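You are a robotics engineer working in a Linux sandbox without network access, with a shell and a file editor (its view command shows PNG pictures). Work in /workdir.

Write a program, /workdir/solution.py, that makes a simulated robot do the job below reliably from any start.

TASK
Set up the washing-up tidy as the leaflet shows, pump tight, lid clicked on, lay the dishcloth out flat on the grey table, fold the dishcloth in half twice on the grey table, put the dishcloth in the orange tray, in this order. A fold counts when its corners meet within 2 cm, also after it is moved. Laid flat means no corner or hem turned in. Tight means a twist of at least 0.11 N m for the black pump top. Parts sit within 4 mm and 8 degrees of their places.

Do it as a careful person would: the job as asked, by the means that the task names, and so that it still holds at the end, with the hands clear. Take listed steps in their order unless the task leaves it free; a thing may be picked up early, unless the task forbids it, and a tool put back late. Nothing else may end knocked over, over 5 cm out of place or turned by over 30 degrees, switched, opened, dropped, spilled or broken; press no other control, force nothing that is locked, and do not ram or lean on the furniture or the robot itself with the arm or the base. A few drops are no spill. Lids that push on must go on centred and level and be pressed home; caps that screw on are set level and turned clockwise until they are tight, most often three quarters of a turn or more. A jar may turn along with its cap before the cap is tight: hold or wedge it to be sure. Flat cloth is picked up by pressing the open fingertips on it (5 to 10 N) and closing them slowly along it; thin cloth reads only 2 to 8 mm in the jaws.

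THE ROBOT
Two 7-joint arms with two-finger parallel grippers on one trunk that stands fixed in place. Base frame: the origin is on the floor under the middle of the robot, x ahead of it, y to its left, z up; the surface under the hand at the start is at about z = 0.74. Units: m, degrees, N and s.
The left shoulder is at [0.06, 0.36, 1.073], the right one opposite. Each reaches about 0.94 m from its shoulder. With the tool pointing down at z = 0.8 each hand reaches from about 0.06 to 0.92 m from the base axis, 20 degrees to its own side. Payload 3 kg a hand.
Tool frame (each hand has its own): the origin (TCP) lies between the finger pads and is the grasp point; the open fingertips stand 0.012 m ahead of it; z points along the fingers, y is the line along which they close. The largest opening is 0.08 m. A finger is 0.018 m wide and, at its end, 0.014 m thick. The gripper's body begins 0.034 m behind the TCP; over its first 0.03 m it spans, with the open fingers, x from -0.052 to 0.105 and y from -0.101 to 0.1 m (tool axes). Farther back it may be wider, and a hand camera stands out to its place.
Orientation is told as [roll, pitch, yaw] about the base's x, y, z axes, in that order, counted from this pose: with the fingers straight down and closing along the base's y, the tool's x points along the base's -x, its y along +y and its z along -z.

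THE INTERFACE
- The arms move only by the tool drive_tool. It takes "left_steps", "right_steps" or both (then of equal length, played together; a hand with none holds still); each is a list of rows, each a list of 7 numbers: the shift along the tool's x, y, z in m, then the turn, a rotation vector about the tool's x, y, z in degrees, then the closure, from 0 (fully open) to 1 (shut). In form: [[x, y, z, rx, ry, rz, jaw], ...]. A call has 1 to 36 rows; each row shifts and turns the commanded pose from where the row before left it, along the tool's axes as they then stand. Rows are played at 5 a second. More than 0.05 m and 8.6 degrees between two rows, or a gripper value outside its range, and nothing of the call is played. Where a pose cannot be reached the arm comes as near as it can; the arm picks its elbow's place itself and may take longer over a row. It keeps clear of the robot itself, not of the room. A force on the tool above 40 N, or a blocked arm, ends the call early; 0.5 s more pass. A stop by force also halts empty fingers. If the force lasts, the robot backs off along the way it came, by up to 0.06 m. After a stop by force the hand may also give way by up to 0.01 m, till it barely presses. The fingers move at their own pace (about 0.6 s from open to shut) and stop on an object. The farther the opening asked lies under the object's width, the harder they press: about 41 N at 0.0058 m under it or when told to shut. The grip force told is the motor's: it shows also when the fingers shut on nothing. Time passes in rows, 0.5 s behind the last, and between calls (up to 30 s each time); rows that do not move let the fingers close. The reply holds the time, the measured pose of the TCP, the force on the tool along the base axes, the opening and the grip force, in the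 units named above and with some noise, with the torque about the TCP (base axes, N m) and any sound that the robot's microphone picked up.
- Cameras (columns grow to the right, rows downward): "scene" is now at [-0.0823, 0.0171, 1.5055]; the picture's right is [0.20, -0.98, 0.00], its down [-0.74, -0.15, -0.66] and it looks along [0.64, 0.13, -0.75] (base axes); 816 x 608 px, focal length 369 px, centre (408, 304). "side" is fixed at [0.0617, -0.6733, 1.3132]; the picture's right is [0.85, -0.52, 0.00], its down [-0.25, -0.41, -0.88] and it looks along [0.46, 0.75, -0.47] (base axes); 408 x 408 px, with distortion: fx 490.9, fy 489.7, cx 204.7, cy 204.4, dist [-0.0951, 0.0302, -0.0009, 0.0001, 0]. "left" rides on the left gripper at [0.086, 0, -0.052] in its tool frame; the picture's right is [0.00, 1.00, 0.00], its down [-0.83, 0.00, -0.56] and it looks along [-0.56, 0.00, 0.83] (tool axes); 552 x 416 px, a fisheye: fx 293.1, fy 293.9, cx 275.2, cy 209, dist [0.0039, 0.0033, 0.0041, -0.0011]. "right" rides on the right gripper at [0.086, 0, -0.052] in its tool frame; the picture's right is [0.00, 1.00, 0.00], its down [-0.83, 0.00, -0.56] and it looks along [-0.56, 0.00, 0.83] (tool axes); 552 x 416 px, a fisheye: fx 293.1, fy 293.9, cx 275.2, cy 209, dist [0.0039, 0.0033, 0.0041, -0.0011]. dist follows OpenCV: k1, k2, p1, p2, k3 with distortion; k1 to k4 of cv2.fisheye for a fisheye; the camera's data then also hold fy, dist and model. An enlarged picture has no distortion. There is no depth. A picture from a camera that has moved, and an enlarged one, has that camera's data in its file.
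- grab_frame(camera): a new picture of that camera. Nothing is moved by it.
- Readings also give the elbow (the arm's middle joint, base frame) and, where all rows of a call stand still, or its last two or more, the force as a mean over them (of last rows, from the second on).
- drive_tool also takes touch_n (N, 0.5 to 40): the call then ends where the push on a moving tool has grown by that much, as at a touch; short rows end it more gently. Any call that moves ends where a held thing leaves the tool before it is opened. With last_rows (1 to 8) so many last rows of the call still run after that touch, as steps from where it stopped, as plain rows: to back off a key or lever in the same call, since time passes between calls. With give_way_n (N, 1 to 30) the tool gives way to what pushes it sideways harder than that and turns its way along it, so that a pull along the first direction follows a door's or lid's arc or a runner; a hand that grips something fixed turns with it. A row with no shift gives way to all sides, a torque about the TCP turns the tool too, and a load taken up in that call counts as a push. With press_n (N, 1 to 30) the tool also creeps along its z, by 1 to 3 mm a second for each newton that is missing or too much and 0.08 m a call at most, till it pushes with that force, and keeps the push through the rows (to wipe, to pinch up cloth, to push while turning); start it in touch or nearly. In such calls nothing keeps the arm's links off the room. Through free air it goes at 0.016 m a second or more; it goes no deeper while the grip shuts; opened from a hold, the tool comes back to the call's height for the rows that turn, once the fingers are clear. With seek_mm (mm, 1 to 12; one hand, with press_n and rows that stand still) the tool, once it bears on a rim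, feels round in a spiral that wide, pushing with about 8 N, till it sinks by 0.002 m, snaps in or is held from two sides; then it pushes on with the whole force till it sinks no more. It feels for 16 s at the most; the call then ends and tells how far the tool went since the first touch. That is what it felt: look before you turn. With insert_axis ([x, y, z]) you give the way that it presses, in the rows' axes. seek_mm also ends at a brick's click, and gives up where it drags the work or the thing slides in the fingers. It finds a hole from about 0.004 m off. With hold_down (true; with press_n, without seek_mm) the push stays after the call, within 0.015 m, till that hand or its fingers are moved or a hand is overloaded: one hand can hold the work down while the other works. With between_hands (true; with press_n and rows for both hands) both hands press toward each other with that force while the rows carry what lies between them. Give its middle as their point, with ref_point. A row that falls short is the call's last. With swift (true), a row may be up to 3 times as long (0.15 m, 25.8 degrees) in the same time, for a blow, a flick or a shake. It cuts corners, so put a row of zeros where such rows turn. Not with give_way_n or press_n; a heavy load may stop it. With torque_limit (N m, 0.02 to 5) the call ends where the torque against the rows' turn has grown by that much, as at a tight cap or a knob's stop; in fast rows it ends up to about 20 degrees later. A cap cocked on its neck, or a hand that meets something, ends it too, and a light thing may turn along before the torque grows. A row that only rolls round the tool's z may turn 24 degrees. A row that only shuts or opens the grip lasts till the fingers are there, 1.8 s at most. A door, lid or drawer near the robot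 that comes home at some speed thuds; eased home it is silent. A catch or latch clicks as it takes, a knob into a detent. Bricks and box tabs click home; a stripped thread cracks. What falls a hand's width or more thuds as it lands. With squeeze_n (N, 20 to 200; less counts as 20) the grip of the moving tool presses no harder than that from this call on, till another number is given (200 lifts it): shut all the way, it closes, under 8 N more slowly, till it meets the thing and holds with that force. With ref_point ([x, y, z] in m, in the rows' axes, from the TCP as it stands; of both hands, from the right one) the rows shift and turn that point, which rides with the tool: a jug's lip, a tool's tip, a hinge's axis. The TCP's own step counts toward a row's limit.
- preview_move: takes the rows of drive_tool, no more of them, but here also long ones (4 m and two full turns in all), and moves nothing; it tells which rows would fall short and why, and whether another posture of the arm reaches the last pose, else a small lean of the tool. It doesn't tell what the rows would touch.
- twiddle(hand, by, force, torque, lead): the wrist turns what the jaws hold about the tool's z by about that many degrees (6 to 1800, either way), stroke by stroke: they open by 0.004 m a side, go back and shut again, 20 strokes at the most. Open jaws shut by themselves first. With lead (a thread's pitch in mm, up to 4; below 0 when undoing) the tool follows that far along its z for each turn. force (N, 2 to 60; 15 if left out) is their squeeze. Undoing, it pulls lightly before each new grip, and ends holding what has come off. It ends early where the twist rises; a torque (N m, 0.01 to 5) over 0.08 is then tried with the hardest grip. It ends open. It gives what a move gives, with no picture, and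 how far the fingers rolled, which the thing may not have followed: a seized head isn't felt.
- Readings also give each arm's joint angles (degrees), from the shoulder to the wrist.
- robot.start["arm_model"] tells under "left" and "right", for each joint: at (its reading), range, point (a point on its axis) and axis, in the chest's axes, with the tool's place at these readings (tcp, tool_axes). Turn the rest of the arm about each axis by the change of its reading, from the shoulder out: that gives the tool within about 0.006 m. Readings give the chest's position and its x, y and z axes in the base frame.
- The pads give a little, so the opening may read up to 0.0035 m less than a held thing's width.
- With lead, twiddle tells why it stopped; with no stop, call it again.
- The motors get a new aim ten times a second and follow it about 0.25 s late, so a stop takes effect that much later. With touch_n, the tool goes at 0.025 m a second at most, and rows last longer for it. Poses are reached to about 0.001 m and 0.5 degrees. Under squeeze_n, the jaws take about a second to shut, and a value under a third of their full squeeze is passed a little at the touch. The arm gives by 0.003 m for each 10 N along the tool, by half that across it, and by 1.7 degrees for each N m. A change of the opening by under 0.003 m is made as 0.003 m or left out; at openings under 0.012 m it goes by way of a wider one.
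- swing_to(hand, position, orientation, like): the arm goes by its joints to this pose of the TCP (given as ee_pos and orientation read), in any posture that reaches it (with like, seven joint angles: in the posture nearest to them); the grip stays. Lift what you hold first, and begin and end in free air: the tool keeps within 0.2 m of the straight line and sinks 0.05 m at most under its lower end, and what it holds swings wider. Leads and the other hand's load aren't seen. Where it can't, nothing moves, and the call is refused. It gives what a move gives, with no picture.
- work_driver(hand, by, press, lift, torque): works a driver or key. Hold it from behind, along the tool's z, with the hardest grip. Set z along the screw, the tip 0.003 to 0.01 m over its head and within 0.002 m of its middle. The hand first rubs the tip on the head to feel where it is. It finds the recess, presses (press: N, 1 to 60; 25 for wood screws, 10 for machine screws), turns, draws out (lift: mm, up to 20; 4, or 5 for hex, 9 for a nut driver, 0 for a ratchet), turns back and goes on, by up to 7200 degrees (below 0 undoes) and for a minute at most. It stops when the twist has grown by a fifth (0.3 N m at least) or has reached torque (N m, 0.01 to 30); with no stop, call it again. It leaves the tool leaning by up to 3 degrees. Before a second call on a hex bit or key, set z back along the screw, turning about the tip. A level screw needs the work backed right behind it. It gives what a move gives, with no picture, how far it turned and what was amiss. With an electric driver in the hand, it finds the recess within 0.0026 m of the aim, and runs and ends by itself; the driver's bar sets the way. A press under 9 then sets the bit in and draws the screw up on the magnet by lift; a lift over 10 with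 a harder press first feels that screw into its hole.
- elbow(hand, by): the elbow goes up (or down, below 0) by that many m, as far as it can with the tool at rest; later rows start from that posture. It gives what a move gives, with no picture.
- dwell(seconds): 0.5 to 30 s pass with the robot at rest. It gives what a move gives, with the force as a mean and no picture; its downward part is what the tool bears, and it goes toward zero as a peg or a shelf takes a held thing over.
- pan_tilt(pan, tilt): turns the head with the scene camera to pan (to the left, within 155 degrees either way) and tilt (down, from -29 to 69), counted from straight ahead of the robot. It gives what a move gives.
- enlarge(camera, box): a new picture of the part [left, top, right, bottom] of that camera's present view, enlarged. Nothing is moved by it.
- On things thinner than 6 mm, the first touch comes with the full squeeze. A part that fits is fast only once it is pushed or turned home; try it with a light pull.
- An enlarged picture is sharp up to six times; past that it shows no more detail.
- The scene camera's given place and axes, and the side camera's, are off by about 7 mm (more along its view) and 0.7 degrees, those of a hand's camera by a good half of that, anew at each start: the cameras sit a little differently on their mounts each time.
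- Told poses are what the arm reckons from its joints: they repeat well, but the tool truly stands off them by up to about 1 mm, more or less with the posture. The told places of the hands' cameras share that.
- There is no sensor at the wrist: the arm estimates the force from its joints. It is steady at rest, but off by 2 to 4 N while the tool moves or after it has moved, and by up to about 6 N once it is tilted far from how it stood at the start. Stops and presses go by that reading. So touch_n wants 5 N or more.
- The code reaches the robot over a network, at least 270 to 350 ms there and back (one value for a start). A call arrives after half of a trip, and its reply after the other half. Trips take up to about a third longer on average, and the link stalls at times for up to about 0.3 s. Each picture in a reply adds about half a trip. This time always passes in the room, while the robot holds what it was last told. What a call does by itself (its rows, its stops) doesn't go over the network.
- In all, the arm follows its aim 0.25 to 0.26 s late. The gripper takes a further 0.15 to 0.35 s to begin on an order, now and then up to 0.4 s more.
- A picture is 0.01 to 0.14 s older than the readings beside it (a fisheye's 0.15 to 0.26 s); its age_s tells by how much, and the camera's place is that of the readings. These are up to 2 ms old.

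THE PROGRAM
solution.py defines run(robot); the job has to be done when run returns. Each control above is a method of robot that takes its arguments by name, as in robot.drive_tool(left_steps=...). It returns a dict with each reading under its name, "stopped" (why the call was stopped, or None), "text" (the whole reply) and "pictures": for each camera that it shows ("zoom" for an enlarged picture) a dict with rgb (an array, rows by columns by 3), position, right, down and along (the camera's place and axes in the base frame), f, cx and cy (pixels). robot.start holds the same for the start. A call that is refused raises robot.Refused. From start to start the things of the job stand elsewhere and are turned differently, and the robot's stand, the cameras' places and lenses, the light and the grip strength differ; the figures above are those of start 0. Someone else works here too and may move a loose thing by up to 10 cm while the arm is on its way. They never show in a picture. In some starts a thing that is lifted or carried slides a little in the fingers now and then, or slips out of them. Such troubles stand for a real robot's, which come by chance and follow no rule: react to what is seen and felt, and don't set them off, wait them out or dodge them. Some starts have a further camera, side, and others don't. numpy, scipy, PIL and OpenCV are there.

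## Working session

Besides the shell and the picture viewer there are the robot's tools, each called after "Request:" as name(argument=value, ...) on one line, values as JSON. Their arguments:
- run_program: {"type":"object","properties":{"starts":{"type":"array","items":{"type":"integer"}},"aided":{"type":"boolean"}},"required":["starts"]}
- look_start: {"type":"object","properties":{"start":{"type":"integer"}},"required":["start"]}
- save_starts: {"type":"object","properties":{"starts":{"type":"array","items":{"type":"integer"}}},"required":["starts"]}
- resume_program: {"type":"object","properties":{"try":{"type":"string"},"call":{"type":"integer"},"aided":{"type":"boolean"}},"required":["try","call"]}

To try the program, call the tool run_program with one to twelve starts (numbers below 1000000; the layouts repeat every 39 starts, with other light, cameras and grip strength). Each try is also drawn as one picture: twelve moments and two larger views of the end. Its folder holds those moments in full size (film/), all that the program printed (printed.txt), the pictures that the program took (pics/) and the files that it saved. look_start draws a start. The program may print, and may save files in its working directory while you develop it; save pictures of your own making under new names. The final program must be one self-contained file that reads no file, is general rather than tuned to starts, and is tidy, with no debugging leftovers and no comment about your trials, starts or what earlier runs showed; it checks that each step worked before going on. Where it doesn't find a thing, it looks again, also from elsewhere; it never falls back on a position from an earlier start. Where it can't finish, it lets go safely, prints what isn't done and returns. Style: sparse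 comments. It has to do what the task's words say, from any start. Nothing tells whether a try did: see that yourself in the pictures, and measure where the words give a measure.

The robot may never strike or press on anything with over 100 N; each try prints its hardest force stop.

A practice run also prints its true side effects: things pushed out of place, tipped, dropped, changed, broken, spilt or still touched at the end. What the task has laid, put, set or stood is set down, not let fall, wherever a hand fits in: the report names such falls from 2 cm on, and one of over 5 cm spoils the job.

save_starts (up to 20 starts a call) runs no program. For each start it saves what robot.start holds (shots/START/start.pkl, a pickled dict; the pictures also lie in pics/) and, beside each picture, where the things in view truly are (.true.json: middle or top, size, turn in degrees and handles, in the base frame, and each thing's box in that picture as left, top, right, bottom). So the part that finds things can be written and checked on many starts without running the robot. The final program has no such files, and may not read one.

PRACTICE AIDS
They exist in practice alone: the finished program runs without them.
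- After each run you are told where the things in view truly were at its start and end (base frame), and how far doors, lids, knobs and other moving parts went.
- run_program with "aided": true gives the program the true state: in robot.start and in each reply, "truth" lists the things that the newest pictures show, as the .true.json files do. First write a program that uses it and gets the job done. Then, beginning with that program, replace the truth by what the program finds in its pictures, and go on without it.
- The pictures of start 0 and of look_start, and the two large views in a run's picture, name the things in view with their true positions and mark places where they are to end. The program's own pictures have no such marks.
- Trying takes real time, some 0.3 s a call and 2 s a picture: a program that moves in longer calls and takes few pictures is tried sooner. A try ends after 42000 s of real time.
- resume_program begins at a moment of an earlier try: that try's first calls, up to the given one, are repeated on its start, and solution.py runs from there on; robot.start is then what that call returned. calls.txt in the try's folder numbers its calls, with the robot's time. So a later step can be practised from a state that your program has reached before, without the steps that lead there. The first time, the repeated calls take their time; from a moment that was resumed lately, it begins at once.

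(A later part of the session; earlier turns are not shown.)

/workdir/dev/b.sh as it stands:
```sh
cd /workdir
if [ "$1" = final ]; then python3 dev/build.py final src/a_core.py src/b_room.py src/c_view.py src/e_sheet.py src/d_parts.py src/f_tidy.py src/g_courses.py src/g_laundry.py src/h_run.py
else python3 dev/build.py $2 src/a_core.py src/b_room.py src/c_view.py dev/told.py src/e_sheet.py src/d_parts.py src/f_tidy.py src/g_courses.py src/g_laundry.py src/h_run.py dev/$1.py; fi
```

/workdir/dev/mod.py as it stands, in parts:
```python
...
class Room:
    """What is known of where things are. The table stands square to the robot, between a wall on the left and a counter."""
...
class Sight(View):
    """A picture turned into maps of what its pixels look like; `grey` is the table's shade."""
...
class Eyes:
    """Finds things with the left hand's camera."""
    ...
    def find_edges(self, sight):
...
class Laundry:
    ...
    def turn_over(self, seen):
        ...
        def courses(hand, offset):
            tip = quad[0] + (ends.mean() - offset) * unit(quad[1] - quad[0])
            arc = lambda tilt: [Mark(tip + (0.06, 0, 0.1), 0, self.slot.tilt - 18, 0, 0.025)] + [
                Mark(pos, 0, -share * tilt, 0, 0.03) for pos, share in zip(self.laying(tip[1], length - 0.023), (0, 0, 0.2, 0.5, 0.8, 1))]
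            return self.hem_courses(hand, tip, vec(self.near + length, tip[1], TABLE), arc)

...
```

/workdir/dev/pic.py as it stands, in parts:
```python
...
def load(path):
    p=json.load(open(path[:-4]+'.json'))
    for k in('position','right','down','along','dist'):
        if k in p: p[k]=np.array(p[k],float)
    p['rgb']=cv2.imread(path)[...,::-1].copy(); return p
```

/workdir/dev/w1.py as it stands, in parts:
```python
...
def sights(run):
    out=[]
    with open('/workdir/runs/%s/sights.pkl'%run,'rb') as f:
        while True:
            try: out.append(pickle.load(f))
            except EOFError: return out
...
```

```bash
cd /workdir; sed -n 225,451p src/d_parts.py
```

```text
    places = start + np.arange(0, 0.34, 0.0005)[:, None] * across
    light = np.median(sight.sample(places[:, None] + np.linspace(0, 1, 60)[:, None] * along, sight.maps['light']), 1)
    return places, ndimage.gaussian_filter1d(light, 2, order=1)


class Eyes:
    """Finds things with the left hand's camera."""

    def __init__(self, body, room):
        self.body, self.room, self.hand = body, room, body.left
        self.mount, self.grey, self.fits, self.surveyed = np.zeros(6), None, {}, None

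    def look(self, wide=False):
        reply = self.body.call('grab_frame', camera='left') if wide else self.body.call('enlarge', camera='left', box=[110, 0, 440, 295])
        picture = reply['pictures']['left' if wide else 'zoom']
        if self.grey is None:
            self.grey = table_shade(View(picture))
        return Sight(picture, self.hand.axes, self.mount, self.grey)

    def visit(self, target, distance, leans=(0, 10, 20), yaws=np.arange(-180, 180, 15.0)):
        solids = self.room.solids()
        self.hand.other.park(solids)
        self.hand.swing(self.hand.stations(viewpoints(target, distance, leans, yaws), solids, self.hand.gap, 0.0), solids)
        return self.look()

    def explore(self):
        """Finds the table and all that is on it, and how the camera sits on its mount."""
        room = self.room
        first = self.visit(vec(0.48, 0.3, TABLE), 0.5, yaws=(0, -15, 15))
        self.find_edges(first)
        self.survey(calibrate=True)
        first.correct(self.mount)
        self.find_edges(first)
        self.find_tray()
        self.find_cloth(vec(room.front + 0.26, room.wall - 0.5, TABLE))

    def find_edges(self, sight):
        places, rise = light_steps(sight, vec(STAND + 0.015, 0.05, TABLE), heading(0), vec(0, 0.45, 0))
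        steps = np.flatnonzero((rise > 0.035) & (rise == ndimage.maximum_filter1d(rise, 21)))
        if not len(steps):
            raise Trouble('the front edge of the table is not in view')
        self.room.front = places[steps[-1], 0]
        places, rise = light_steps(sight, vec(self.room.front + 0.02, 0.42, TABLE), heading(90), vec(0.25, 0, 0))
        self.room.wall = places[rise.argmin(), 1] + 0.01
        log('edges %.4f %.4f' % (self.room.front, self.room.wall))  #DEV

    def find_tray(self):
        room = self.room
        places = [vec(room.front + x, room.wall - y, TABLE) for x, y in ((0.24, 0.72), (0.42, 0.76), (0.2, 0.6))]
        places.insert(0, room.things['tray'].pos if 'tray' in room.things else places[0])
        for centre, yaw in zip(places, (-45, 0, -30, -60)):
            sight = self.visit(centre, 0.5, (0, 10, 20, 30, 40, 50), yaw + np.array([0, 15, -15, 30, -30]))
            pose, fit = settle('tray', [sight], scan('tray', [sight], centre, 0.2, spin(YAW_STEPS['tray'][:, None] * UP), slack=0.002)[0], 0.006, 4)
            told('tray', pose, fit)  #DEV
            if fit > LEAST_FIT['tray']:
                room.things['tray'] = pose
                return pose
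        raise Trouble('the tray is not in view')

    def find_cloth(self, centre):
        room = self.room
        places = [centre] + [vec(room.front + x, room.wall - y, TABLE) for y in (0.55, 0.75, 0.3) for x in (0.3, 0.05)]
        for _ in range(8):
            centre = places.pop(0) if places else centre
            try:
                outline = Outline(self.visit(centre, 0.47, (0, 10, 20, 30)), centre)
            except Trouble:
                continue
            room.cloth = outline.spheres()
            told_cloth(outline)  #DEV
            if outline.whole:
                return outline
            places.insert(0, outline.centre)
        raise Trouble('cannot find the dishcloth')

    def survey(self, calibrate=False):
        """Finds the base and the parts that are not yet in it, from three sides."""
        room, self.fits = self.room, {}
        lost = [name for name in ('base', 'bottle', 'dish', 'tin', 'lid', 'block', 'brush', 'pump') if name not in room.fitted]
        for inset, yaws in ((0.25, (0, 80, -150)), (0.4, (-45, 45, -110)), (0.18, (-20, 110, -90))):
            centre, sights = vec(room.front + 0.23, room.wall - inset, TABLE), []
            for distance, leans, yaw in zip((0.5, 0.46, 0.46), ((0, 10, 20), (15, 5, 25), (10, 0, 20)), yaws):
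                try:
                    sights.append(self.visit(centre, distance, leans, yaw + np.array([0, 15, -15, 30, -30])))
                except Trouble:
                    continue
            if len(sights) < 1 + calibrate:
                continue
            if calibrate:
                self.find_parts(sights, lost, centre)
                self.calibrate(sights)
            for sight in sights * bool(room.lifted):
                sight.overlook(vec(room.front, room.wall - 0.7, TABLE), vec(room.front, room.wall, TABLE))
            lost, calibrate, self.surveyed = self.find_parts(sights, lost, centre), False, (sights, centre)
            if not lost:
                break
            if room.lifted:
                room.lifted.update(lost)
        if lost:
            raise Trouble('cannot find the ' + ', '.join(lost))
        for name in CUPS:
            if lies(room.things[name]):
                self.find_mouth(name, sights)

    def find_mouth(self, name, sights):
        """Looks closer at a lying cup, and tells its dark mouth from its bottom."""
        cup, depth = self.room.things[name], ROUND[name][0][-1]
        with suppress(Trouble):
            sights = sights + [self.visit(middle_of(name, cup), 0.35)]
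        cup = settle(name, sights, cup, 0.01, 40)[0]
        told(name, cup, 9)  #DEV
        middle, yaws = middle_of(name, cup), bearing(cup.axes[:, 2]) + np.array([0, 180])
        facing = lambda sight, yaw: unit(sight.pos - middle - depth / 2 * heading(yaw)) @ heading(yaw)
        with suppress(Trouble):
            sights = sights + [self.visit(middle, 0.3, (45, 35, 25, 15), lattice(yaws, (0, 20, -20, 40, -40)).sum(1))]
        sight, yaw = max(((sight, yaw) for sight in sights for yaw in yaws), key=lambda view: facing(*view))
        light = lambda radius: sight.sample(on(toppled(name, middle, yaw), hoop(radius, depth))[None], sight.maps['light']).mean()
        log('   mouth light %.2f rim %.2f at %.0f facing %.2f' % (light(0.006), light(0.0265) - light(0.019), yaw, facing(sight, yaw)))  #DEV
        closed = light(0.006) > -0.8 if name == 'tin' else light(0.0265) - light(0.019) < 0.18
        self.room.things[name] = toppled(name, middle, yaw + 180 * closed)

    def find_parts(self, sights, names, centre):
        """Searches round `centre`; gives the names of the things that do not show."""
        room, lost = self.room, []
        taken = [half_space(vec(room.front, 0, 0), AHEAD), half_space(vec(0, room.wall, 0), -LEFT)]
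        taken += [solid for name, pose in room.things.items() if name not in names + room.fitted for solid in solids_of(name, pose)]
        for name in names:
            found = [settle(name, sights, guess, 0.008 + 0.004 * lies(guess), {'base': 4, 'block': 10, 'pump': 20}.get(name, 15 * lies(guess)))
                     for guess in self.guesses(name, sights, centre, taken)]
            hidden = [bool(room.fitted) if name == 'base' else name not in ('pump', 'dish') and pose.pos[2] > TABLE + 0.003 and not lies(pose)
                      for pose, _ in found]
            fits = [fit / LEAST_FIT[guise(name, pose)] / (0.65 if partly else 1) for (pose, fit), partly in zip(found, hidden)]
            if name in room.lifted or name == 'base': log('   guesses', [(guise(name, p), round(f, 2)) for p, f in found][:9])  #DEV
            pose, fit = found[np.argmax(fits)][0], max(fits)
            told(name, pose, fit)  #DEV
            if fit < 1 and name in PARTS and room.lifted:
                pose, fit = max((pose, fit), self.hunch(name, sights, centre), key=lambda find: find[1])
            if fit > min(self.fits.get(name, -9), 1):
                room.place(name, pose)
                self.fits[name] = fit
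            if fit > 0.8:
                taken += solids_of(name, pose)
            if fit <= 1:
                lost.append(name)
        return lost

    def guesses(self, name, sights, centre, taken):
        """Rough poses of a thing: where it stands or lies free, and in or on its seat."""
        room = self.room
        taken = taken + ([] if name == 'base' else [half_space((room.leaflet_foot() + 0.02) * AHEAD, -AHEAD)])
        if name == 'pump':
            turns = [lying(centre, yaw, side, False).axes for yaw in range(0, 360, 15) for side in (1, -1)]
            rough = scan(name, sights, centre, 0.31, turns, taken, 0.017, 0.004)[0]
            poses = [lying(on(rough, COLLAR * UP), bearing(rough.axes[:, 2]), side, tipped) for side in (1, -1) for tipped in (False, True)]
            poses += [upright(room.things['block'].pos + 0.006 * UP, yaw) for yaw in range(0, 360, 40)]
        elif name == 'base' and room.fitted:
            known = room.things[name]
            poses = [known] + scan(name, sights, known.pos, 0.12, spin(np.arange(-40, 41, 4)[:, None] * UP) @ known.axes, taken)[:1]
        else:
            poses = scan(name, sights, centre, 0.29, spin(YAW_STEPS.get(name, np.zeros(1))[:, None] * UP), taken)[:2]
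        if name in room.lifted and name in PARTS:
            poses += [upright(room.seat(name) + high * UP, yaw) for high in (0, PARTS[name].rim)
                      for yaw in range(0, 360, 40 if name == 'pump' else 360)]
        if name in room.lifted and 'lying ' + name in LOOKS:
            turns = [toppled(name, centre, yaw).axes for yaw in range(0, 180 if name in CUPS else 360, 15)]
            rough = scan('lying ' + name, sights, centre, 0.31, turns, taken + [cluster(room.cloth)], ROUND[name][0][0], 0.004)
            ways = [(pose, 0) for pose in rough] if name in CUPS else [(rough[0], 0), (rough[0], 180)]
            poses += [toppled(name, middle_of(name, pose), bearing(pose.axes[:, 2]) + turn) for pose, turn in ways]
        return poses

    def hunch(self, name, sights, centre):
        """A rough pose of a part in an odd pose, mostly from its colour or from what it hides of the base; its fit stays under 1."""
        room, grid = self.room, ground_grid(centre, 0.33, 0.004)
        if name == 'tin':
            pose, fit = settle('upturned tin', sights, scan('upturned tin', sights, centre, 0.29, [np.eye(3)], room.solids(name)[1:])[0], 0.008)
            log('   UPTURNED', pose.pos, round(float(fit), 2))  #DEV
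            if fit > LEAST_FIT['upturned tin']:
                return pose, 0.99
        space = lambda solids: clearance(solids, balls(grid.reshape(-1, 3) + 0.012 * UP)[:, None]).reshape(grid.shape[:2])
        shows = lambda kind, z: np.min([sight.sample(grid + z * UP, sight.maps[kind]) for sight in sights], 0)
        free = (space(room.solids(name, 'base', 'cloth')[1:]) > 0.01) & (grid[..., 0] > room.front) & (grid[..., 0] < room.leaflet_foot() + 0.02)
        layers = [(space(solids_of('base', room.things['base'])) < -0.004) * shows('paler than the base', 0.026)]
        layers += [shows(HUES[name], z) for z in (0.015, 0.025, 0.035, 0.045) if name in HUES]
        layer = max((cv2.GaussianBlur(free * layer, (0, 0), 3) for layer in layers), key=np.max)
        patches = ndimage.label(layer > 0.6 * layer.max() - 1e-6)[0]
        points = grid[patches == patches.flat[layer.argmax()]]
        axes = spin(bearing(np.linalg.svd(points - points.mean(0), full_matrices=False)[2][0]) * UP) @ spin([0, 90, 0])
        log('   HUNCH', name, points.mean(0), 'along %.0f score %.2f' % (bearing(axes[:, 2]), layer.max()))  #DEV
        return Pose(points.mean(0) + 0.025 * UP - middle_of(name, Pose(np.zeros(3), axes)), axes), min(2 * layer.max(), 0.9 + 0.09 * layer.max())

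    def reconsider(self, name):
        """Goes by the hunch, if that is strong and tells something new."""
        known, (pose, fit) = self.room.things[name], self.hunch(name, *self.surveyed)
        elsewhere = norm((middle_of(name, pose) - middle_of(name, known))[:2]) > 0.025
        if fit > 0.9 and (elsewhere or name in WELLS and not lies(known) and known.pos[2] > TABLE + 0.003):
            self.room.things[name] = pose

    def calibrate(self, sights):
        """The mount for which all pictures agree on where the rims are."""
        things = self.room.things
        rims = {**{name + ' well': (upright(on(things['base'], (x, 0, 0))), 0.022) for name, (x, _) in WELLS.items()},
                **{name: (things[name], ROUND[name][-1][-1]) for name in ('bottle', 'dish', 'tin', 'lid')}}
        heights = np.array([TABLE + top for _, top in rims.values()])
        found = [[settle(name, [sight], pose, 0.012) for name, (pose, _) in rims.items()] for sight in sights]
        pixels = [sight.project(np.array([at_height(pose.pos, z) for (pose, _), z in zip(row, heights)])) for sight, row in zip(sights, found)]
        trust = np.array([[fit > LEAST_FIT.get(name, 0.4) for name, (_, fit) in zip(rims, row)] for row in found])[..., None] + 1e-6

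        def misfit(mount):
            for sight in sights:
                sight.correct(mount)
            places = np.array([sight.on_plane(p, heights)[:, :2] for sight, p in zip(sights, pixels)])
            spacing = (norm(places[:, 0] - places[:, 2]) - WELLS['tin'][0] + WELLS['bottle'][0]) * trust[:, 0, 0] * trust[:, 2, 0]
            return vec((trust * (places - (trust * places).sum(0) / trust.sum(0))).ravel() / 0.0004, spacing / 0.0002, mount / usual)

        usual = np.repeat([0.004, 0.4], 3)
        self.mount = least_squares(misfit, np.zeros(6), x_scale=usual, loss='soft_l1').x
        log('mount', self.mount * np.repeat([1000, 1], 3), 'rms %.2f' % np.sqrt(np.mean(misfit(self.mount) ** 2)), 'trusted', trust.sum().round())  #DEV
        for sight in sights:
            sight.correct(self.mount)

    def confirm(self, name, pose, reach=0.012, turn=0.0, share=1.0, sights=None):
        """The thing's pose, if it is about where it is expected."""
        found, fit = settle(name, sights or [self.look(wide=True)], pose, reach, turn)
        told(name, found, fit, pose)  #DEV
        if fit < share * LEAST_FIT[guise(name, pose)] or norm(found.pos - pose.pos) > 2 * reach:
            raise Trouble(f'the {name} is not where it was')
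        return found
```

```bash
cd /workdir/dev; cat > q4.py <<'E'
import pickle,glob,sys
from mod import *
import mod
mod.log=lambda *a:None
out=[]
for f in sorted(glob.glob('../runs/05[0-9]_start*/sights.pkl')):
    d=pickle.load(open(f,'rb'))
    if d['things'] or d['wide']: continue
    p=dict(d['picture']); p['rgb']=cv2.imdecode(p['rgb'],1)
    s=Sight(p,d['holder'],np.zeros(6),d['grey'])
    e=Eyes.__new__(Eyes); e.room=Room()
    try: e.find_edges(s)
    except Trouble as t: print(f,t); continue
    t=d['truth'].get('grey table')
    top=t.get('top',t.get('middle')) if t else None
    out.append((e.room.front,e.room.wall,top[0]-0.357 if top else np.nan,top[1]+.459 if top else np.nan))
o=np.array(out); print(len(o), 'front err', np.nanmin(o[:,0]-o[:,2]).round(4), np.nanmax(o[:,0]-o[:,2]).round(4),'wall err',np.nanmin(o[:,1]-o[:,3]).round(4),np.nanmax(o[:,1]-o[:,3]).round(4), np.unique(o[:,2].round(2),return_counts=True))
E
python3 q4.py 2>&1 | tail -5; grep -h " 0.24 " /tmp/p5_*.txt | grep -E "^[0-9]+ 0.24" | sed -E 's/\| M.*//; s/.*(^[0-9]+ 0.24 [0-9.]+ [0-9.]+).*\| T \|/\1/' | cut -c1-230; cp mod.py /tmp/mod_keep.py; sed -i 's/Mark(tip + (0.06, 0, 0.1), 0, self.slot.tilt - 18,/Mark(tip + (0.035, 0, 0.14), 0, self.slot.tilt \/ 2,/' mod.py; echo OLD; python3 p5.py $(grep -hE "^[0-9]+ 0.24" /tmp/p5_*.txt | cut -d' ' -f1 | sort -un) | sed -E 's/\| M.*//; s/.*(^[0-9]+ 0.24 [0-9.]+ [0-9.]+).*\| T \|/\1/' | cut -c1-230; cp /tmp/mod_keep.py mod.py
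```

```text
41 front err -0.012 0.0075 wall err -0.01 0.0105 (array([0.19, 0.24, 0.29, 0.34, 0.39, 0.44]), array([ 2,  3, 16,  6, 11,  3]))
8 0.24 0.60 0.33 t 305 cpu 10 T | left 0.4 (-180,(0.066)) | both 55.0 (-90,(17,6),0) (90,(-17,-6),12) apart -0.059 | both 15.6 (-90,(9,-2),0) (90,(-9,2),12) apart 0.007 |    inset 33 
8 0.24 0.60 0.275 t 138 cpu 3 T | left 0.4 (-180,(0.038)) | both 13.0 (-90,(9,-2),25) (90,(-17,-6),25) apart 0.006 |    inset 40 
OLD
8 0.24 0.60 0.33 t 305 cpu 11 T | left 0.4 (-180,(0.066)) | both 54.0 (-90,(0,0),25) (90,(-9,2),12) apart 0.049 | both 15.2 (-90,(9,-2),0) (90,(-9,2),12) apart 0.010 |    inset 33 
8 0.24 0.60 0.275 t 138 cpu 3 T | left 0.4 (-180,(0.038)) | both 12.7 (-90,(9,-2),25) (90,(-17,-6),25) apart 0.009 |    inset 40 
```

```bash
cd /workdir; rm -rf /tmp/src_060; cp -r src /tmp/src_060; sh dev/b.sh final; cp solution.py /tmp/solution_060.py; wc -l solution.py; grep -nE "\blog\(|told_|told\(|mark\(|trace\(|#DEV|sys\." solution.py | head; awk 'length>150' solution.py | wc -l; python3 -c "import solution" && python3 -m pyflakes solution.py 2>&1 | head -5
```

```text
2300 solution.py
657:        red, green, blue = np.log(cv2.GaussianBlur(view.sample(self.grid), (0, 0), 0.9) + 6).transpose(2, 0, 1)
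881:    return np.log(cv2.GaussianBlur(rgb, (0, 0), 0.7) + 4)
0
python3.13: No module named pyflakes
```

Request:
run_program(starts=[30,31,32,33,34,35,36,37,38,449])

```text
start 30: the program ran to its end; ended at 1247 s after 521 calls; force stops 0; side effects: none; picture: runs/060_start30/film.png
truly, at the start (base frame, m): tidy base middle [0.803, 0.294, 0.751], turned -92.0 degrees; brown soap bottle middle [0.818, 0.481, 0.789], turned -130.0 degrees; brush dish middle [0.501, 0.448, 0.754], turned -65.0 degrees; steel tin middle [0.647, 0.199, 0.777], turned 171.0 degrees; round pot brush middle [0.506, 0.342, 0.772], turned 40.0 degrees; black pump top middle [0.692, 0.409, 0.754], turned -177.0 degrees; wooden tin lid middle [0.502, 0.175, 0.748], turned -115.0 degrees; dishcloth middle [0.696, 0.041, 0.76], its own corners [[0.665, 0.034, 0.741], [0.668, -0.054, 0.765], [0.738, -0.029, 0.767], [0.711, 0.175, 0.742]], 23% lying open; grey table top [0.798, 0.09, 0.74], turned -90.0 degrees; tray top [0.775, -0.194, 0.744], turned -69.0 degrees; pump block middle [0.611, 0.361, 0.768], turned -72.0 degrees; orange tray middle [0.775, -0.194, 0.751], turned -69.0 degrees
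truly, at the end (base frame, m): tidy base middle [0.803, 0.295, 0.751], turned -92.0 degrees; brown soap bottle middle [0.806, 0.365, 0.795], turned 90.0 degrees; brush dish middle [0.802, 0.295, 0.76], turned 96.0 degrees; steel tin middle [0.801, 0.224, 0.783], turned 151.0 degrees; round pot brush middle [0.801, 0.296, 0.782], turned -29.0 degrees; black pump top middle [0.797, 0.365, 0.827], turned -90.0 degrees; wooden tin lid middle [0.801, 0.224, 0.824], turned -164.0 degrees; dishcloth middle [0.767, -0.194, 0.748], its own corners [[0.669, -0.162, 0.75], [0.672, -0.157, 0.745], [0.671, -0.158, 0.746], [0.669, -0.157, 0.747]], 26% lying open; grey table top [0.798, 0.09, 0.74], turned -90.0 degrees; tray top [0.776, -0.195, 0.744], turned -69.0 degrees; pump block middle [0.611, 0.361, 0.768], turned -72.0 degrees
The tidy is set up and the folded dishcloth is in the tray.

start 31: the program ran to its end; ended at 1305 s after 448 calls; force stops 0; side effects: none; picture: runs/060_start31/film.png
truly, at the start (base frame, m): tidy base middle [0.71, 0.435, 0.751], turned -93.0 degrees; brown soap bottle middle [0.814, 0.458, 0.789], turned 61.0 degrees; brush dish middle [0.509, 0.352, 0.754], turned 28.0 degrees; steel tin middle [0.606, 0.359, 0.777], turned 165.0 degrees; round pot brush middle [0.515, 0.526, 0.772], turned 150.0 degrees; black pump top middle [0.658, 0.625, 0.754], turned 52.0 degrees; wooden tin lid middle [0.468, 0.609, 0.748], turned -18.0 degrees; dishcloth middle [0.689, 0.142, 0.755], its own corners [[0.643, 0.145, 0.741], [0.668, 0.044, 0.747], [0.702, 0.047, 0.741], [0.685, 0.2, 0.742]], 32% lying open; grey table top [0.748, 0.19, 0.74], turned -90.0 degrees; tray top [0.536, -0.13, 0.744], turned -95.0 degrees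; pump block middle [0.538, 0.445, 0.768], turned -61.0 degrees; orange tray middle [0.536, -0.13, 0.751], turned -95.0 degrees
truly, at the end (base frame, m): tidy base middle [0.71, 0.435, 0.751], turned -93.0 degrees; brown soap bottle middle [0.712, 0.504, 0.795], turned 71.0 degrees; brush dish middle [0.509, 0.352, 0.754], turned 28.0 degrees; steel tin middle [0.606, 0.359, 0.777], turned 165.0 degrees; round pot brush middle [0.515, 0.526, 0.772], turned 150.0 degrees; black pump top middle [0.682, 0.625, 0.761], turned -14.0 degrees; wooden tin lid middle [0.468, 0.609, 0.748], turned -18.0 degrees; dishcloth middle [0.689, 0.142, 0.755], its own corners [[0.643, 0.145, 0.741], [0.668, 0.044, 0.747], [0.702, 0.047, 0.741], [0.685, 0.2, 0.742]], 32% lying open; grey table top [0.748, 0.19, 0.74], turned -90.0 degrees; tray top [0.536, -0.13, 0.744], turned -95.0 degrees; pump block middle [0.538, 0.445, 0.768], turned -61.0 degrees
Not done: setting up the tidy; laying out, folding and stowing the dishcloth (the pump cannot be reached).

start 32: the program ran to its end; ended at 1647 s after 678 calls; force stops 0; side effects: none; picture: runs/060_start32/film.png
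truly, at the start (base frame, m): tidy base middle [0.777, 0.314, 0.751], turned -89.0 degrees; brown soap bottle middle [0.677, 0.368, 0.789], turned -96.0 degrees; brush dish middle [0.463, 0.482, 0.754], turned 1.0 degrees; steel tin middle [0.663, 0.213, 0.777], turned 90.0 degrees; round pot brush middle [0.582, 0.427, 0.772], turned -57.0 degrees; black pump top middle [0.559, 0.33, 0.754], turned 12.0 degrees; wooden tin lid middle [0.485, 0.182, 0.748], turned 146.0 degrees; dishcloth middle [0.669, 0.029, 0.756], its own corners [[0.639, 0.037, 0.741], [0.619, -0.058, 0.741], [0.646, -0.084, 0.741], [0.771, 0.118, 0.741]], 33% lying open; grey table top [0.748, 0.09, 0.74], turned -90.0 degrees; tray top [0.655, -0.192, 0.744], turned -90.0 degrees; pump block middle [0.634, 0.283, 0.768], turned -88.0 degrees; orange tray middle [0.655, -0.192, 0.751], turned -90.0 degrees
truly, at the end (base frame, m): tidy base middle [0.777, 0.314, 0.751], turned -89.0 degrees; brown soap bottle middle [0.776, 0.383, 0.795], turned -133.0 degrees; brush dish middle [0.776, 0.313, 0.76], turned 155.0 degrees; steel tin middle [0.778, 0.244, 0.783], turned 81.0 degrees; round pot brush middle [0.775, 0.314, 0.782], turned -143.0 degrees; black pump top middle [0.768, 0.383, 0.827], turned -85.0 degrees; wooden tin lid middle [0.778, 0.244, 0.823], turned -119.0 degrees; dishcloth middle [0.65, -0.188, 0.748], its own corners [[0.569, -0.125, 0.757], [0.57, -0.121, 0.745], [0.571, -0.12, 0.748], [0.572, -0.118, 0.754]], 25% lying open; grey table top [0.748, 0.09, 0.74], turned -90.0 degrees; tray top [0.655, -0.194, 0.744], turned -90.0 degrees; pump block middle [0.634, 0.283, 0.768], turned -88.0 degrees
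The tidy is set up and the folded dishcloth is in the tray.

start 33: the program ran to its end; ended at 523 s after 246 calls; force stops 0; side effects: none; picture: runs/060_start33/film.png
truly, at the start (base frame, m): tidy base middle [0.723, 0.419, 0.751], turned -95.0 degrees; brown soap bottle middle [0.611, 0.491, 0.789], turned 82.0 degrees; brush dish middle [0.465, 0.24, 0.754], turned 172.0 degrees; steel tin middle [0.557, 0.194, 0.777], turned 101.0 degrees; round pot brush middle [0.643, 0.206, 0.772], turned 47.0 degrees; black pump top middle [0.505, 0.524, 0.754], turned 59.0 degrees; wooden tin lid middle [0.435, 0.312, 0.748], turned -91.0 degrees; dishcloth middle [0.626, 0.044, 0.756], its own corners [[0.6, 0.06, 0.741], [0.568, 0.0, 0.762], [0.607, -0.04, 0.741], [0.726, 0.146, 0.741]], 30% lying open; grey table top [0.748, 0.09, 0.74], turned -90.0 degrees; tray top [0.722, -0.196, 0.744], turned -108.0 degrees; pump block middle [0.62, 0.388, 0.768], turned -90.0 degrees; orange tray middle [0.722, -0.196, 0.751], turned -108.0 degrees
truly, at the end (base frame, m): tidy base middle [0.723, 0.418, 0.751], turned -95.0 degrees; brown soap bottle middle [0.729, 0.488, 0.795], turned 104.0 degrees; brush dish middle [0.465, 0.24, 0.754], turned 172.0 degrees; steel tin middle [0.557, 0.194, 0.777], turned 101.0 degrees; round pot brush middle [0.643, 0.206, 0.772], turned 47.0 degrees; black pump top middle [0.735, 0.483, 0.831], turned 48.0 degrees; wooden tin lid middle [0.435, 0.312, 0.748], turned -91.0 degrees; dishcloth middle [0.626, 0.044, 0.756], its own corners [[0.6, 0.06, 0.741], [0.568, 0.0, 0.762], [0.607, -0.04, 0.741], [0.726, 0.146, 0.741]], 30% lying open; grey table top [0.748, 0.09, 0.74], turned -90.0 degrees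; tray top [0.722, -0.196, 0.744], turned -108.0 degrees; pump block middle [0.62, 0.388, 0.768], turned -90.0 degrees
Not done: setting up the tidy; laying out, folding and stowing the dishcloth (there is no room to turn the pump).

start 34: the program ran to its end; ended at 1171 s after 512 calls; force stops 1, the hardest at 40 N; side effects: none; picture: runs/060_start34/film.png
truly, at the start (base frame, m): tidy base middle [0.759, 0.379, 0.751], turned 77.0 degrees; brown soap bottle middle [0.641, 0.543, 0.789], turned -85.0 degrees; brush dish middle [0.432, 0.407, 0.754], turned -136.0 degrees; steel tin middle [0.543, 0.458, 0.777], turned 121.0 degrees; round pot brush middle [0.645, 0.277, 0.772], turned 121.0 degrees; black pump top middle [0.639, 0.47, 0.754], turned 54.0 degrees; wooden tin lid middle [0.447, 0.196, 0.748], turned -78.0 degrees; dishcloth middle [0.641, 0.091, 0.758], its own corners [[0.621, 0.11, 0.741], [0.587, 0.048, 0.755], [0.631, 0.007, 0.741], [0.725, 0.2, 0.741]], 29% lying open; grey table top [0.748, 0.14, 0.74], turned -90.0 degrees; tray top [0.679, -0.091, 0.744], turned -93.0 degrees; pump block middle [0.642, 0.388, 0.768], turned -88.0 degrees; orange tray middle [0.679, -0.091, 0.751], turned -93.0 degrees
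truly, at the end (base frame, m): tidy base middle [0.756, 0.378, 0.751], turned 75.0 degrees; brown soap bottle middle [0.738, 0.309, 0.795], turned 98.0 degrees; brush dish middle [0.755, 0.377, 0.76], turned -76.0 degrees; steel tin middle [0.773, 0.445, 0.783], turned 81.0 degrees; round pot brush middle [0.754, 0.377, 0.782], turned -179.0 degrees; black pump top middle [0.746, 0.307, 0.827], turned 76.0 degrees; wooden tin lid middle [0.773, 0.445, 0.823], turned 10.0 degrees; dishcloth middle [0.67, -0.085, 0.748], its own corners [[0.597, -0.014, 0.755], [0.595, -0.011, 0.751], [0.594, -0.012, 0.745], [0.595, -0.016, 0.754]], 26% lying open; grey table top [0.748, 0.14, 0.74], turned -90.0 degrees; tray top [0.678, -0.091, 0.744], turned -93.0 degrees; pump block middle [0.642, 0.388, 0.768], turned -88.0 degrees
The tidy is set up and the folded dishcloth is in the tray.

start 35: the program ran to its end; ended at 1019 s after 471 calls; force stops 0; side effects: none; picture: runs/060_start35/film.png
truly, at the start (base frame, m): tidy base middle [0.754, 0.458, 0.751], turned -120.0 degrees; brown soap bottle middle [0.582, 0.595, 0.789], turned -131.0 degrees; brush dish middle [0.498, 0.578, 0.754], turned -1.0 degrees; steel tin middle [0.571, 0.3, 0.777], turned -58.0 degrees; round pot brush middle [0.484, 0.497, 0.772], turned 159.0 degrees; black pump top middle [0.439, 0.409, 0.754], turned -102.0 degrees; wooden tin lid middle [0.549, 0.399, 0.748], turned 166.0 degrees; dishcloth middle [0.692, 0.094, 0.756], its own corners [[0.665, 0.112, 0.741], [0.634, 0.025, 0.767], [0.706, -0.001, 0.741], [0.769, 0.216, 0.741]], 31% lying open; grey table top [0.748, 0.19, 0.74], turned -90.0 degrees; tray top [0.656, -0.097, 0.744], turned -90.0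 degrees; pump block middle [0.622, 0.409, 0.768], turned -80.0 degrees; orange tray middle [0.656, -0.097, 0.751], turned -90.0 degrees
truly, at the end (base frame, m): tidy base middle [0.753, 0.458, 0.751], turned -119.0 degrees; brown soap bottle middle [0.788, 0.52, 0.795], turned 97.0 degrees; brush dish middle [0.753, 0.458, 0.76], turned -81.0 degrees; steel tin middle [0.72, 0.398, 0.783], turned -78.0 degrees; round pot brush middle [0.753, 0.457, 0.782], turned 29.0 degrees; black pump top middle [0.78, 0.524, 0.827], turned -120.0 degrees; wooden tin lid middle [0.72, 0.398, 0.824], turned 156.0 degrees; dishcloth middle [0.647, -0.09, 0.748], its own corners [[0.566, -0.026, 0.754], [0.568, -0.023, 0.745], [0.567, -0.022, 0.748], [0.567, -0.022, 0.75]], 26% lying open; grey table top [0.748, 0.19, 0.74], turned -90.0 degrees; tray top [0.655, -0.096, 0.744], turned -90.0 degrees; pump block middle [0.622, 0.409, 0.768], turned -80.0 degrees
The tidy is set up and the folded dishcloth is in the tray.

start 36: the program ran to its end; ended at 1236 s after 526 calls; force stops 0; side effects: none; picture: runs/060_start36/film.png
truly, at the start (base frame, m): tidy base middle [0.609, 0.33, 0.751], turned -93.0 degrees; brown soap bottle middle [0.344, 0.385, 0.789], turned -168.0 degrees; brush dish middle [0.635, 0.496, 0.754], turned -71.0 degrees; steel tin middle [0.382, 0.484, 0.777], turned 109.0 degrees; round pot brush middle [0.515, 0.211, 0.772], turned 77.0 degrees; black pump top middle [0.715, 0.311, 0.754], turned 101.0 degrees; wooden tin lid middle [0.367, 0.135, 0.748], turned 103.0 degrees; dishcloth middle [0.522, 0.014, 0.758], its own corners [[0.503, 0.027, 0.741], [0.47, 0.006, 0.755], [0.494, -0.055, 0.741], [0.623,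 0.096, 0.741]], 28% lying open; grey table top [0.648, 0.09, 0.74], turned -90.0 degrees; tray top [0.527, -0.214, 0.744], turned -95.0 degrees; orange tray middle [0.527, -0.214, 0.751], turned -95.0 degrees; pump block middle [0.439, 0.308, 0.768], turned -70.0 degrees
truly, at the end (base frame, m): tidy base middle [0.609, 0.331, 0.751], turned -93.0 degrees; brown soap bottle middle [0.614, 0.401, 0.795], turned -139.0 degrees; brush dish middle [0.611, 0.332, 0.76], turned -130.0 degrees; steel tin middle [0.606, 0.261, 0.783], turned 109.0 degrees; round pot brush middle [0.61, 0.331, 0.782], turned 67.0 degrees; black pump top middle [0.605, 0.401, 0.827], turned -88.0 degrees; wooden tin lid middle [0.606, 0.261, 0.823], turned 163.0 degrees; dishcloth middle [0.516, -0.206, 0.748], its own corners [[0.444, -0.134, 0.752], [0.437, -0.137, 0.745], [0.44, -0.136, 0.747], [0.443, -0.132, 0.75]], 26% lying open; grey table top [0.648, 0.09, 0.74], turned -90.0 degrees; tray top [0.525, -0.214, 0.744], turned -95.0 degrees; pump block middle [0.439, 0.308, 0.768], turned -70.0 degrees; drip stand insert middle [0.774, -0.635, 0.937], turned -90.0 degrees; drip stand middle [0.779, -0.635, 0.926], turned -90.0 degrees
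The tidy is set up and the folded dishcloth is in the tray.

start 37: the program ran to its end; ended at 1120 s after 494 calls; force stops 0; side effects: none; picture: runs/060_start37/film.png
truly, at the start (base frame, m): tidy base middle [0.605, 0.371, 0.751], turned -87.0 degrees; brown soap bottle middle [0.725, 0.374, 0.789], turned 158.0 degrees; brush dish middle [0.429, 0.419, 0.754], turned -164.0 degrees; steel tin middle [0.59, 0.195, 0.777], turned 52.0 degrees; round pot brush middle [0.372, 0.255, 0.772], turned -81.0 degrees; black pump top middle [0.506, 0.515, 0.754], turned -83.0 degrees; wooden tin lid middle [0.488, 0.29, 0.748], turned 66.0 degrees; dishcloth middle [0.541, 0.021, 0.757], its own corners [[0.512, 0.043, 0.741], [0.477, -0.019, 0.749], [0.538, -0.08, 0.745], [0.652, 0.116, 0.741]], 31% lying open; grey table top [0.648, 0.09, 0.74], turned -90.0 degrees; tray top [0.602, -0.159, 0.744], turned -98.0 degrees; pump block middle [0.512, 0.369, 0.768], turned -65.0 degrees; orange tray middle [0.602, -0.159, 0.751], turned -98.0 degrees
truly, at the end (base frame, m): tidy base middle [0.605, 0.37, 0.751], turned -87.0 degrees; brown soap bottle middle [0.601, 0.439, 0.795], turned -10.0 degrees; brush dish middle [0.605, 0.369, 0.76], turned 57.0 degrees; steel tin middle [0.61, 0.301, 0.783], turned 53.0 degrees; round pot brush middle [0.604, 0.369, 0.782], turned -161.0 degrees; black pump top middle [0.592, 0.438, 0.827], turned -86.0 degrees; wooden tin lid middle [0.61, 0.301, 0.823], turned 97.0 degrees; dishcloth middle [0.597, -0.153, 0.748], its own corners [[0.525, -0.079, 0.751], [0.531, -0.076, 0.745], [0.528, -0.076, 0.749], [0.527, -0.075, 0.751]], 26% lying open; grey table top [0.648, 0.09, 0.74], turned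 -90.0 degrees; tray top [0.602, -0.159, 0.744], turned -99.0 degrees; pump block middle [0.512, 0.369, 0.768], turned -65.0 degrees; drip stand insert middle [0.774, -0.635, 0.937], turned -90.0 degrees; drip stand middle [0.779, -0.635, 0.926], turned -90.0 degrees
The tidy is set up and the folded dishcloth is in the tray.

start 38: the program ran to its end; ended at 1201 s after 500 calls; force stops 0; side effects: none; picture: runs/060_start38/film.png
truly, at the start (base frame, m): tidy base middle [0.754, 0.402, 0.751], turned -63.0 degrees; brown soap bottle middle [0.483, 0.323, 0.789], turned 112.0 degrees; brush dish middle [0.547, 0.485, 0.754], turned 51.0 degrees; steel tin middle [0.517, 0.398, 0.777], turned -106.0 degrees; round pot brush middle [0.725, 0.198, 0.772], turned 98.0 degrees; black pump top middle [0.505, 0.212, 0.754], turned -113.0 degrees; wooden tin lid middle [0.619, 0.265, 0.748], turned 143.0 degrees; dishcloth middle [0.635, 0.0, 0.759], its own corners [[0.607, 0.006, 0.741], [0.621, -0.1, 0.741], [0.66, -0.077, 0.741], [0.656, 0.096, 0.745]], 22% lying open; grey table top [0.748, 0.09, 0.74], turned -90.0 degrees; tray top [0.639, -0.228, 0.744], turned -81.0 degrees; pump block middle [0.617, 0.35, 0.768], turned -76.0 degrees; orange tray middle [0.639, -0.228, 0.751], turned -81.0 degrees
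truly, at the end (base frame, m): tidy base middle [0.757, 0.402, 0.751], turned -65.0 degrees; brown soap bottle middle [0.726, 0.465, 0.795], turned 30.0 degrees; brush dish middle [0.758, 0.401, 0.76], turned 21.0 degrees; steel tin middle [0.788, 0.339, 0.783], turned -137.0 degrees; round pot brush middle [0.757, 0.401, 0.782], turned 97.0 degrees; black pump top middle [0.719, 0.461, 0.827], turned -60.0 degrees; wooden tin lid middle [0.788, 0.339, 0.823], turned 173.0 degrees; dishcloth middle [0.63, -0.225, 0.748], its own corners [[0.54, -0.171, 0.747], [0.543, -0.169, 0.748], [0.541, -0.173, 0.757], [0.54, -0.172, 0.745]], 26% lying open; grey table top [0.748, 0.09, 0.74], turned -90.0 degrees; tray top [0.636, -0.228, 0.744], turned -82.0 degrees; pump block middle [0.617, 0.35, 0.768], turned -76.0 degrees
The tidy is set up and the folded dishcloth is in the tray.

start 449: the program ran to its end; ended at 2466 s after 996 calls; force stops 2, the hardest at 64 N; side effects: none; picture: runs/060_start449/film.png
truly, at the start (base frame, m): tidy base middle [0.587, 0.357, 0.751], turned -85.0 degrees; brown soap bottle middle [0.263, 0.397, 0.789], turned 178.0 degrees; brush dish middle [0.474, 0.438, 0.754], turned -3.0 degrees; steel tin middle [0.508, 0.202, 0.777], turned -167.0 degrees; round pot brush middle [0.315, 0.313, 0.772], turned -125.0 degrees; black pump top middle [0.374, 0.422, 0.754], turned -134.0 degrees; wooden tin lid middle [0.328, 0.211, 0.748], turned 25.0 degrees; dishcloth middle [0.409, 0.015, 0.758], its own corners [[0.39, 0.032, 0.741], [0.343, -0.019, 0.756], [0.375, -0.058, 0.747], [0.514, 0.056, 0.741]], 26% lying open; grey table top [0.548, 0.09, 0.74], turned -90.0 degrees; tray top [0.385, -0.181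, 0.744], turned -70.0 degrees; tidy leaflet middle [0.778, 0.241, 0.873], turned -86.0 degrees; pump block middle [0.406, 0.221, 0.768], turned -56.0 degrees; orange tray middle [0.385, -0.181, 0.751], turned -70.0 degrees
truly, at the end (base frame, m): tidy base middle [0.587, 0.357, 0.751], turned -85.0 degrees; brown soap bottle middle [0.582, 0.428, 0.795], turned 65.0 degrees; brush dish middle [0.587, 0.356, 0.76], turned 17.0 degrees; steel tin middle [0.591, 0.289, 0.783], turned -147.0 degrees; round pot brush middle [0.586, 0.357, 0.782], turned 114.0 degrees; black pump top middle [0.574, 0.428, 0.827], turned -86.0 degrees; wooden tin lid middle [0.591, 0.289, 0.823], turned 87.0 degrees; dishcloth middle [0.366, -0.179, 0.749], its own corners [[0.269, -0.147, 0.748], [0.274, -0.14, 0.745], [0.28, -0.133, 0.75], [0.276, -0.141, 0.747]], 27% lying open; grey table top [0.548, 0.09, 0.74], turned -90.0 degrees; tray top [0.385, -0.182, 0.744], turned -71.0 degrees; drip stand insert middle [0.674, -0.635, 0.937], turned -90.0 degrees; pump block middle [0.406, 0.221, 0.768], turned -56.0 degrees; drip stand middle [0.679, -0.635, 0.926], turned -90.0 degrees
The tidy is set up and the folded dishcloth is in the tray.
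```

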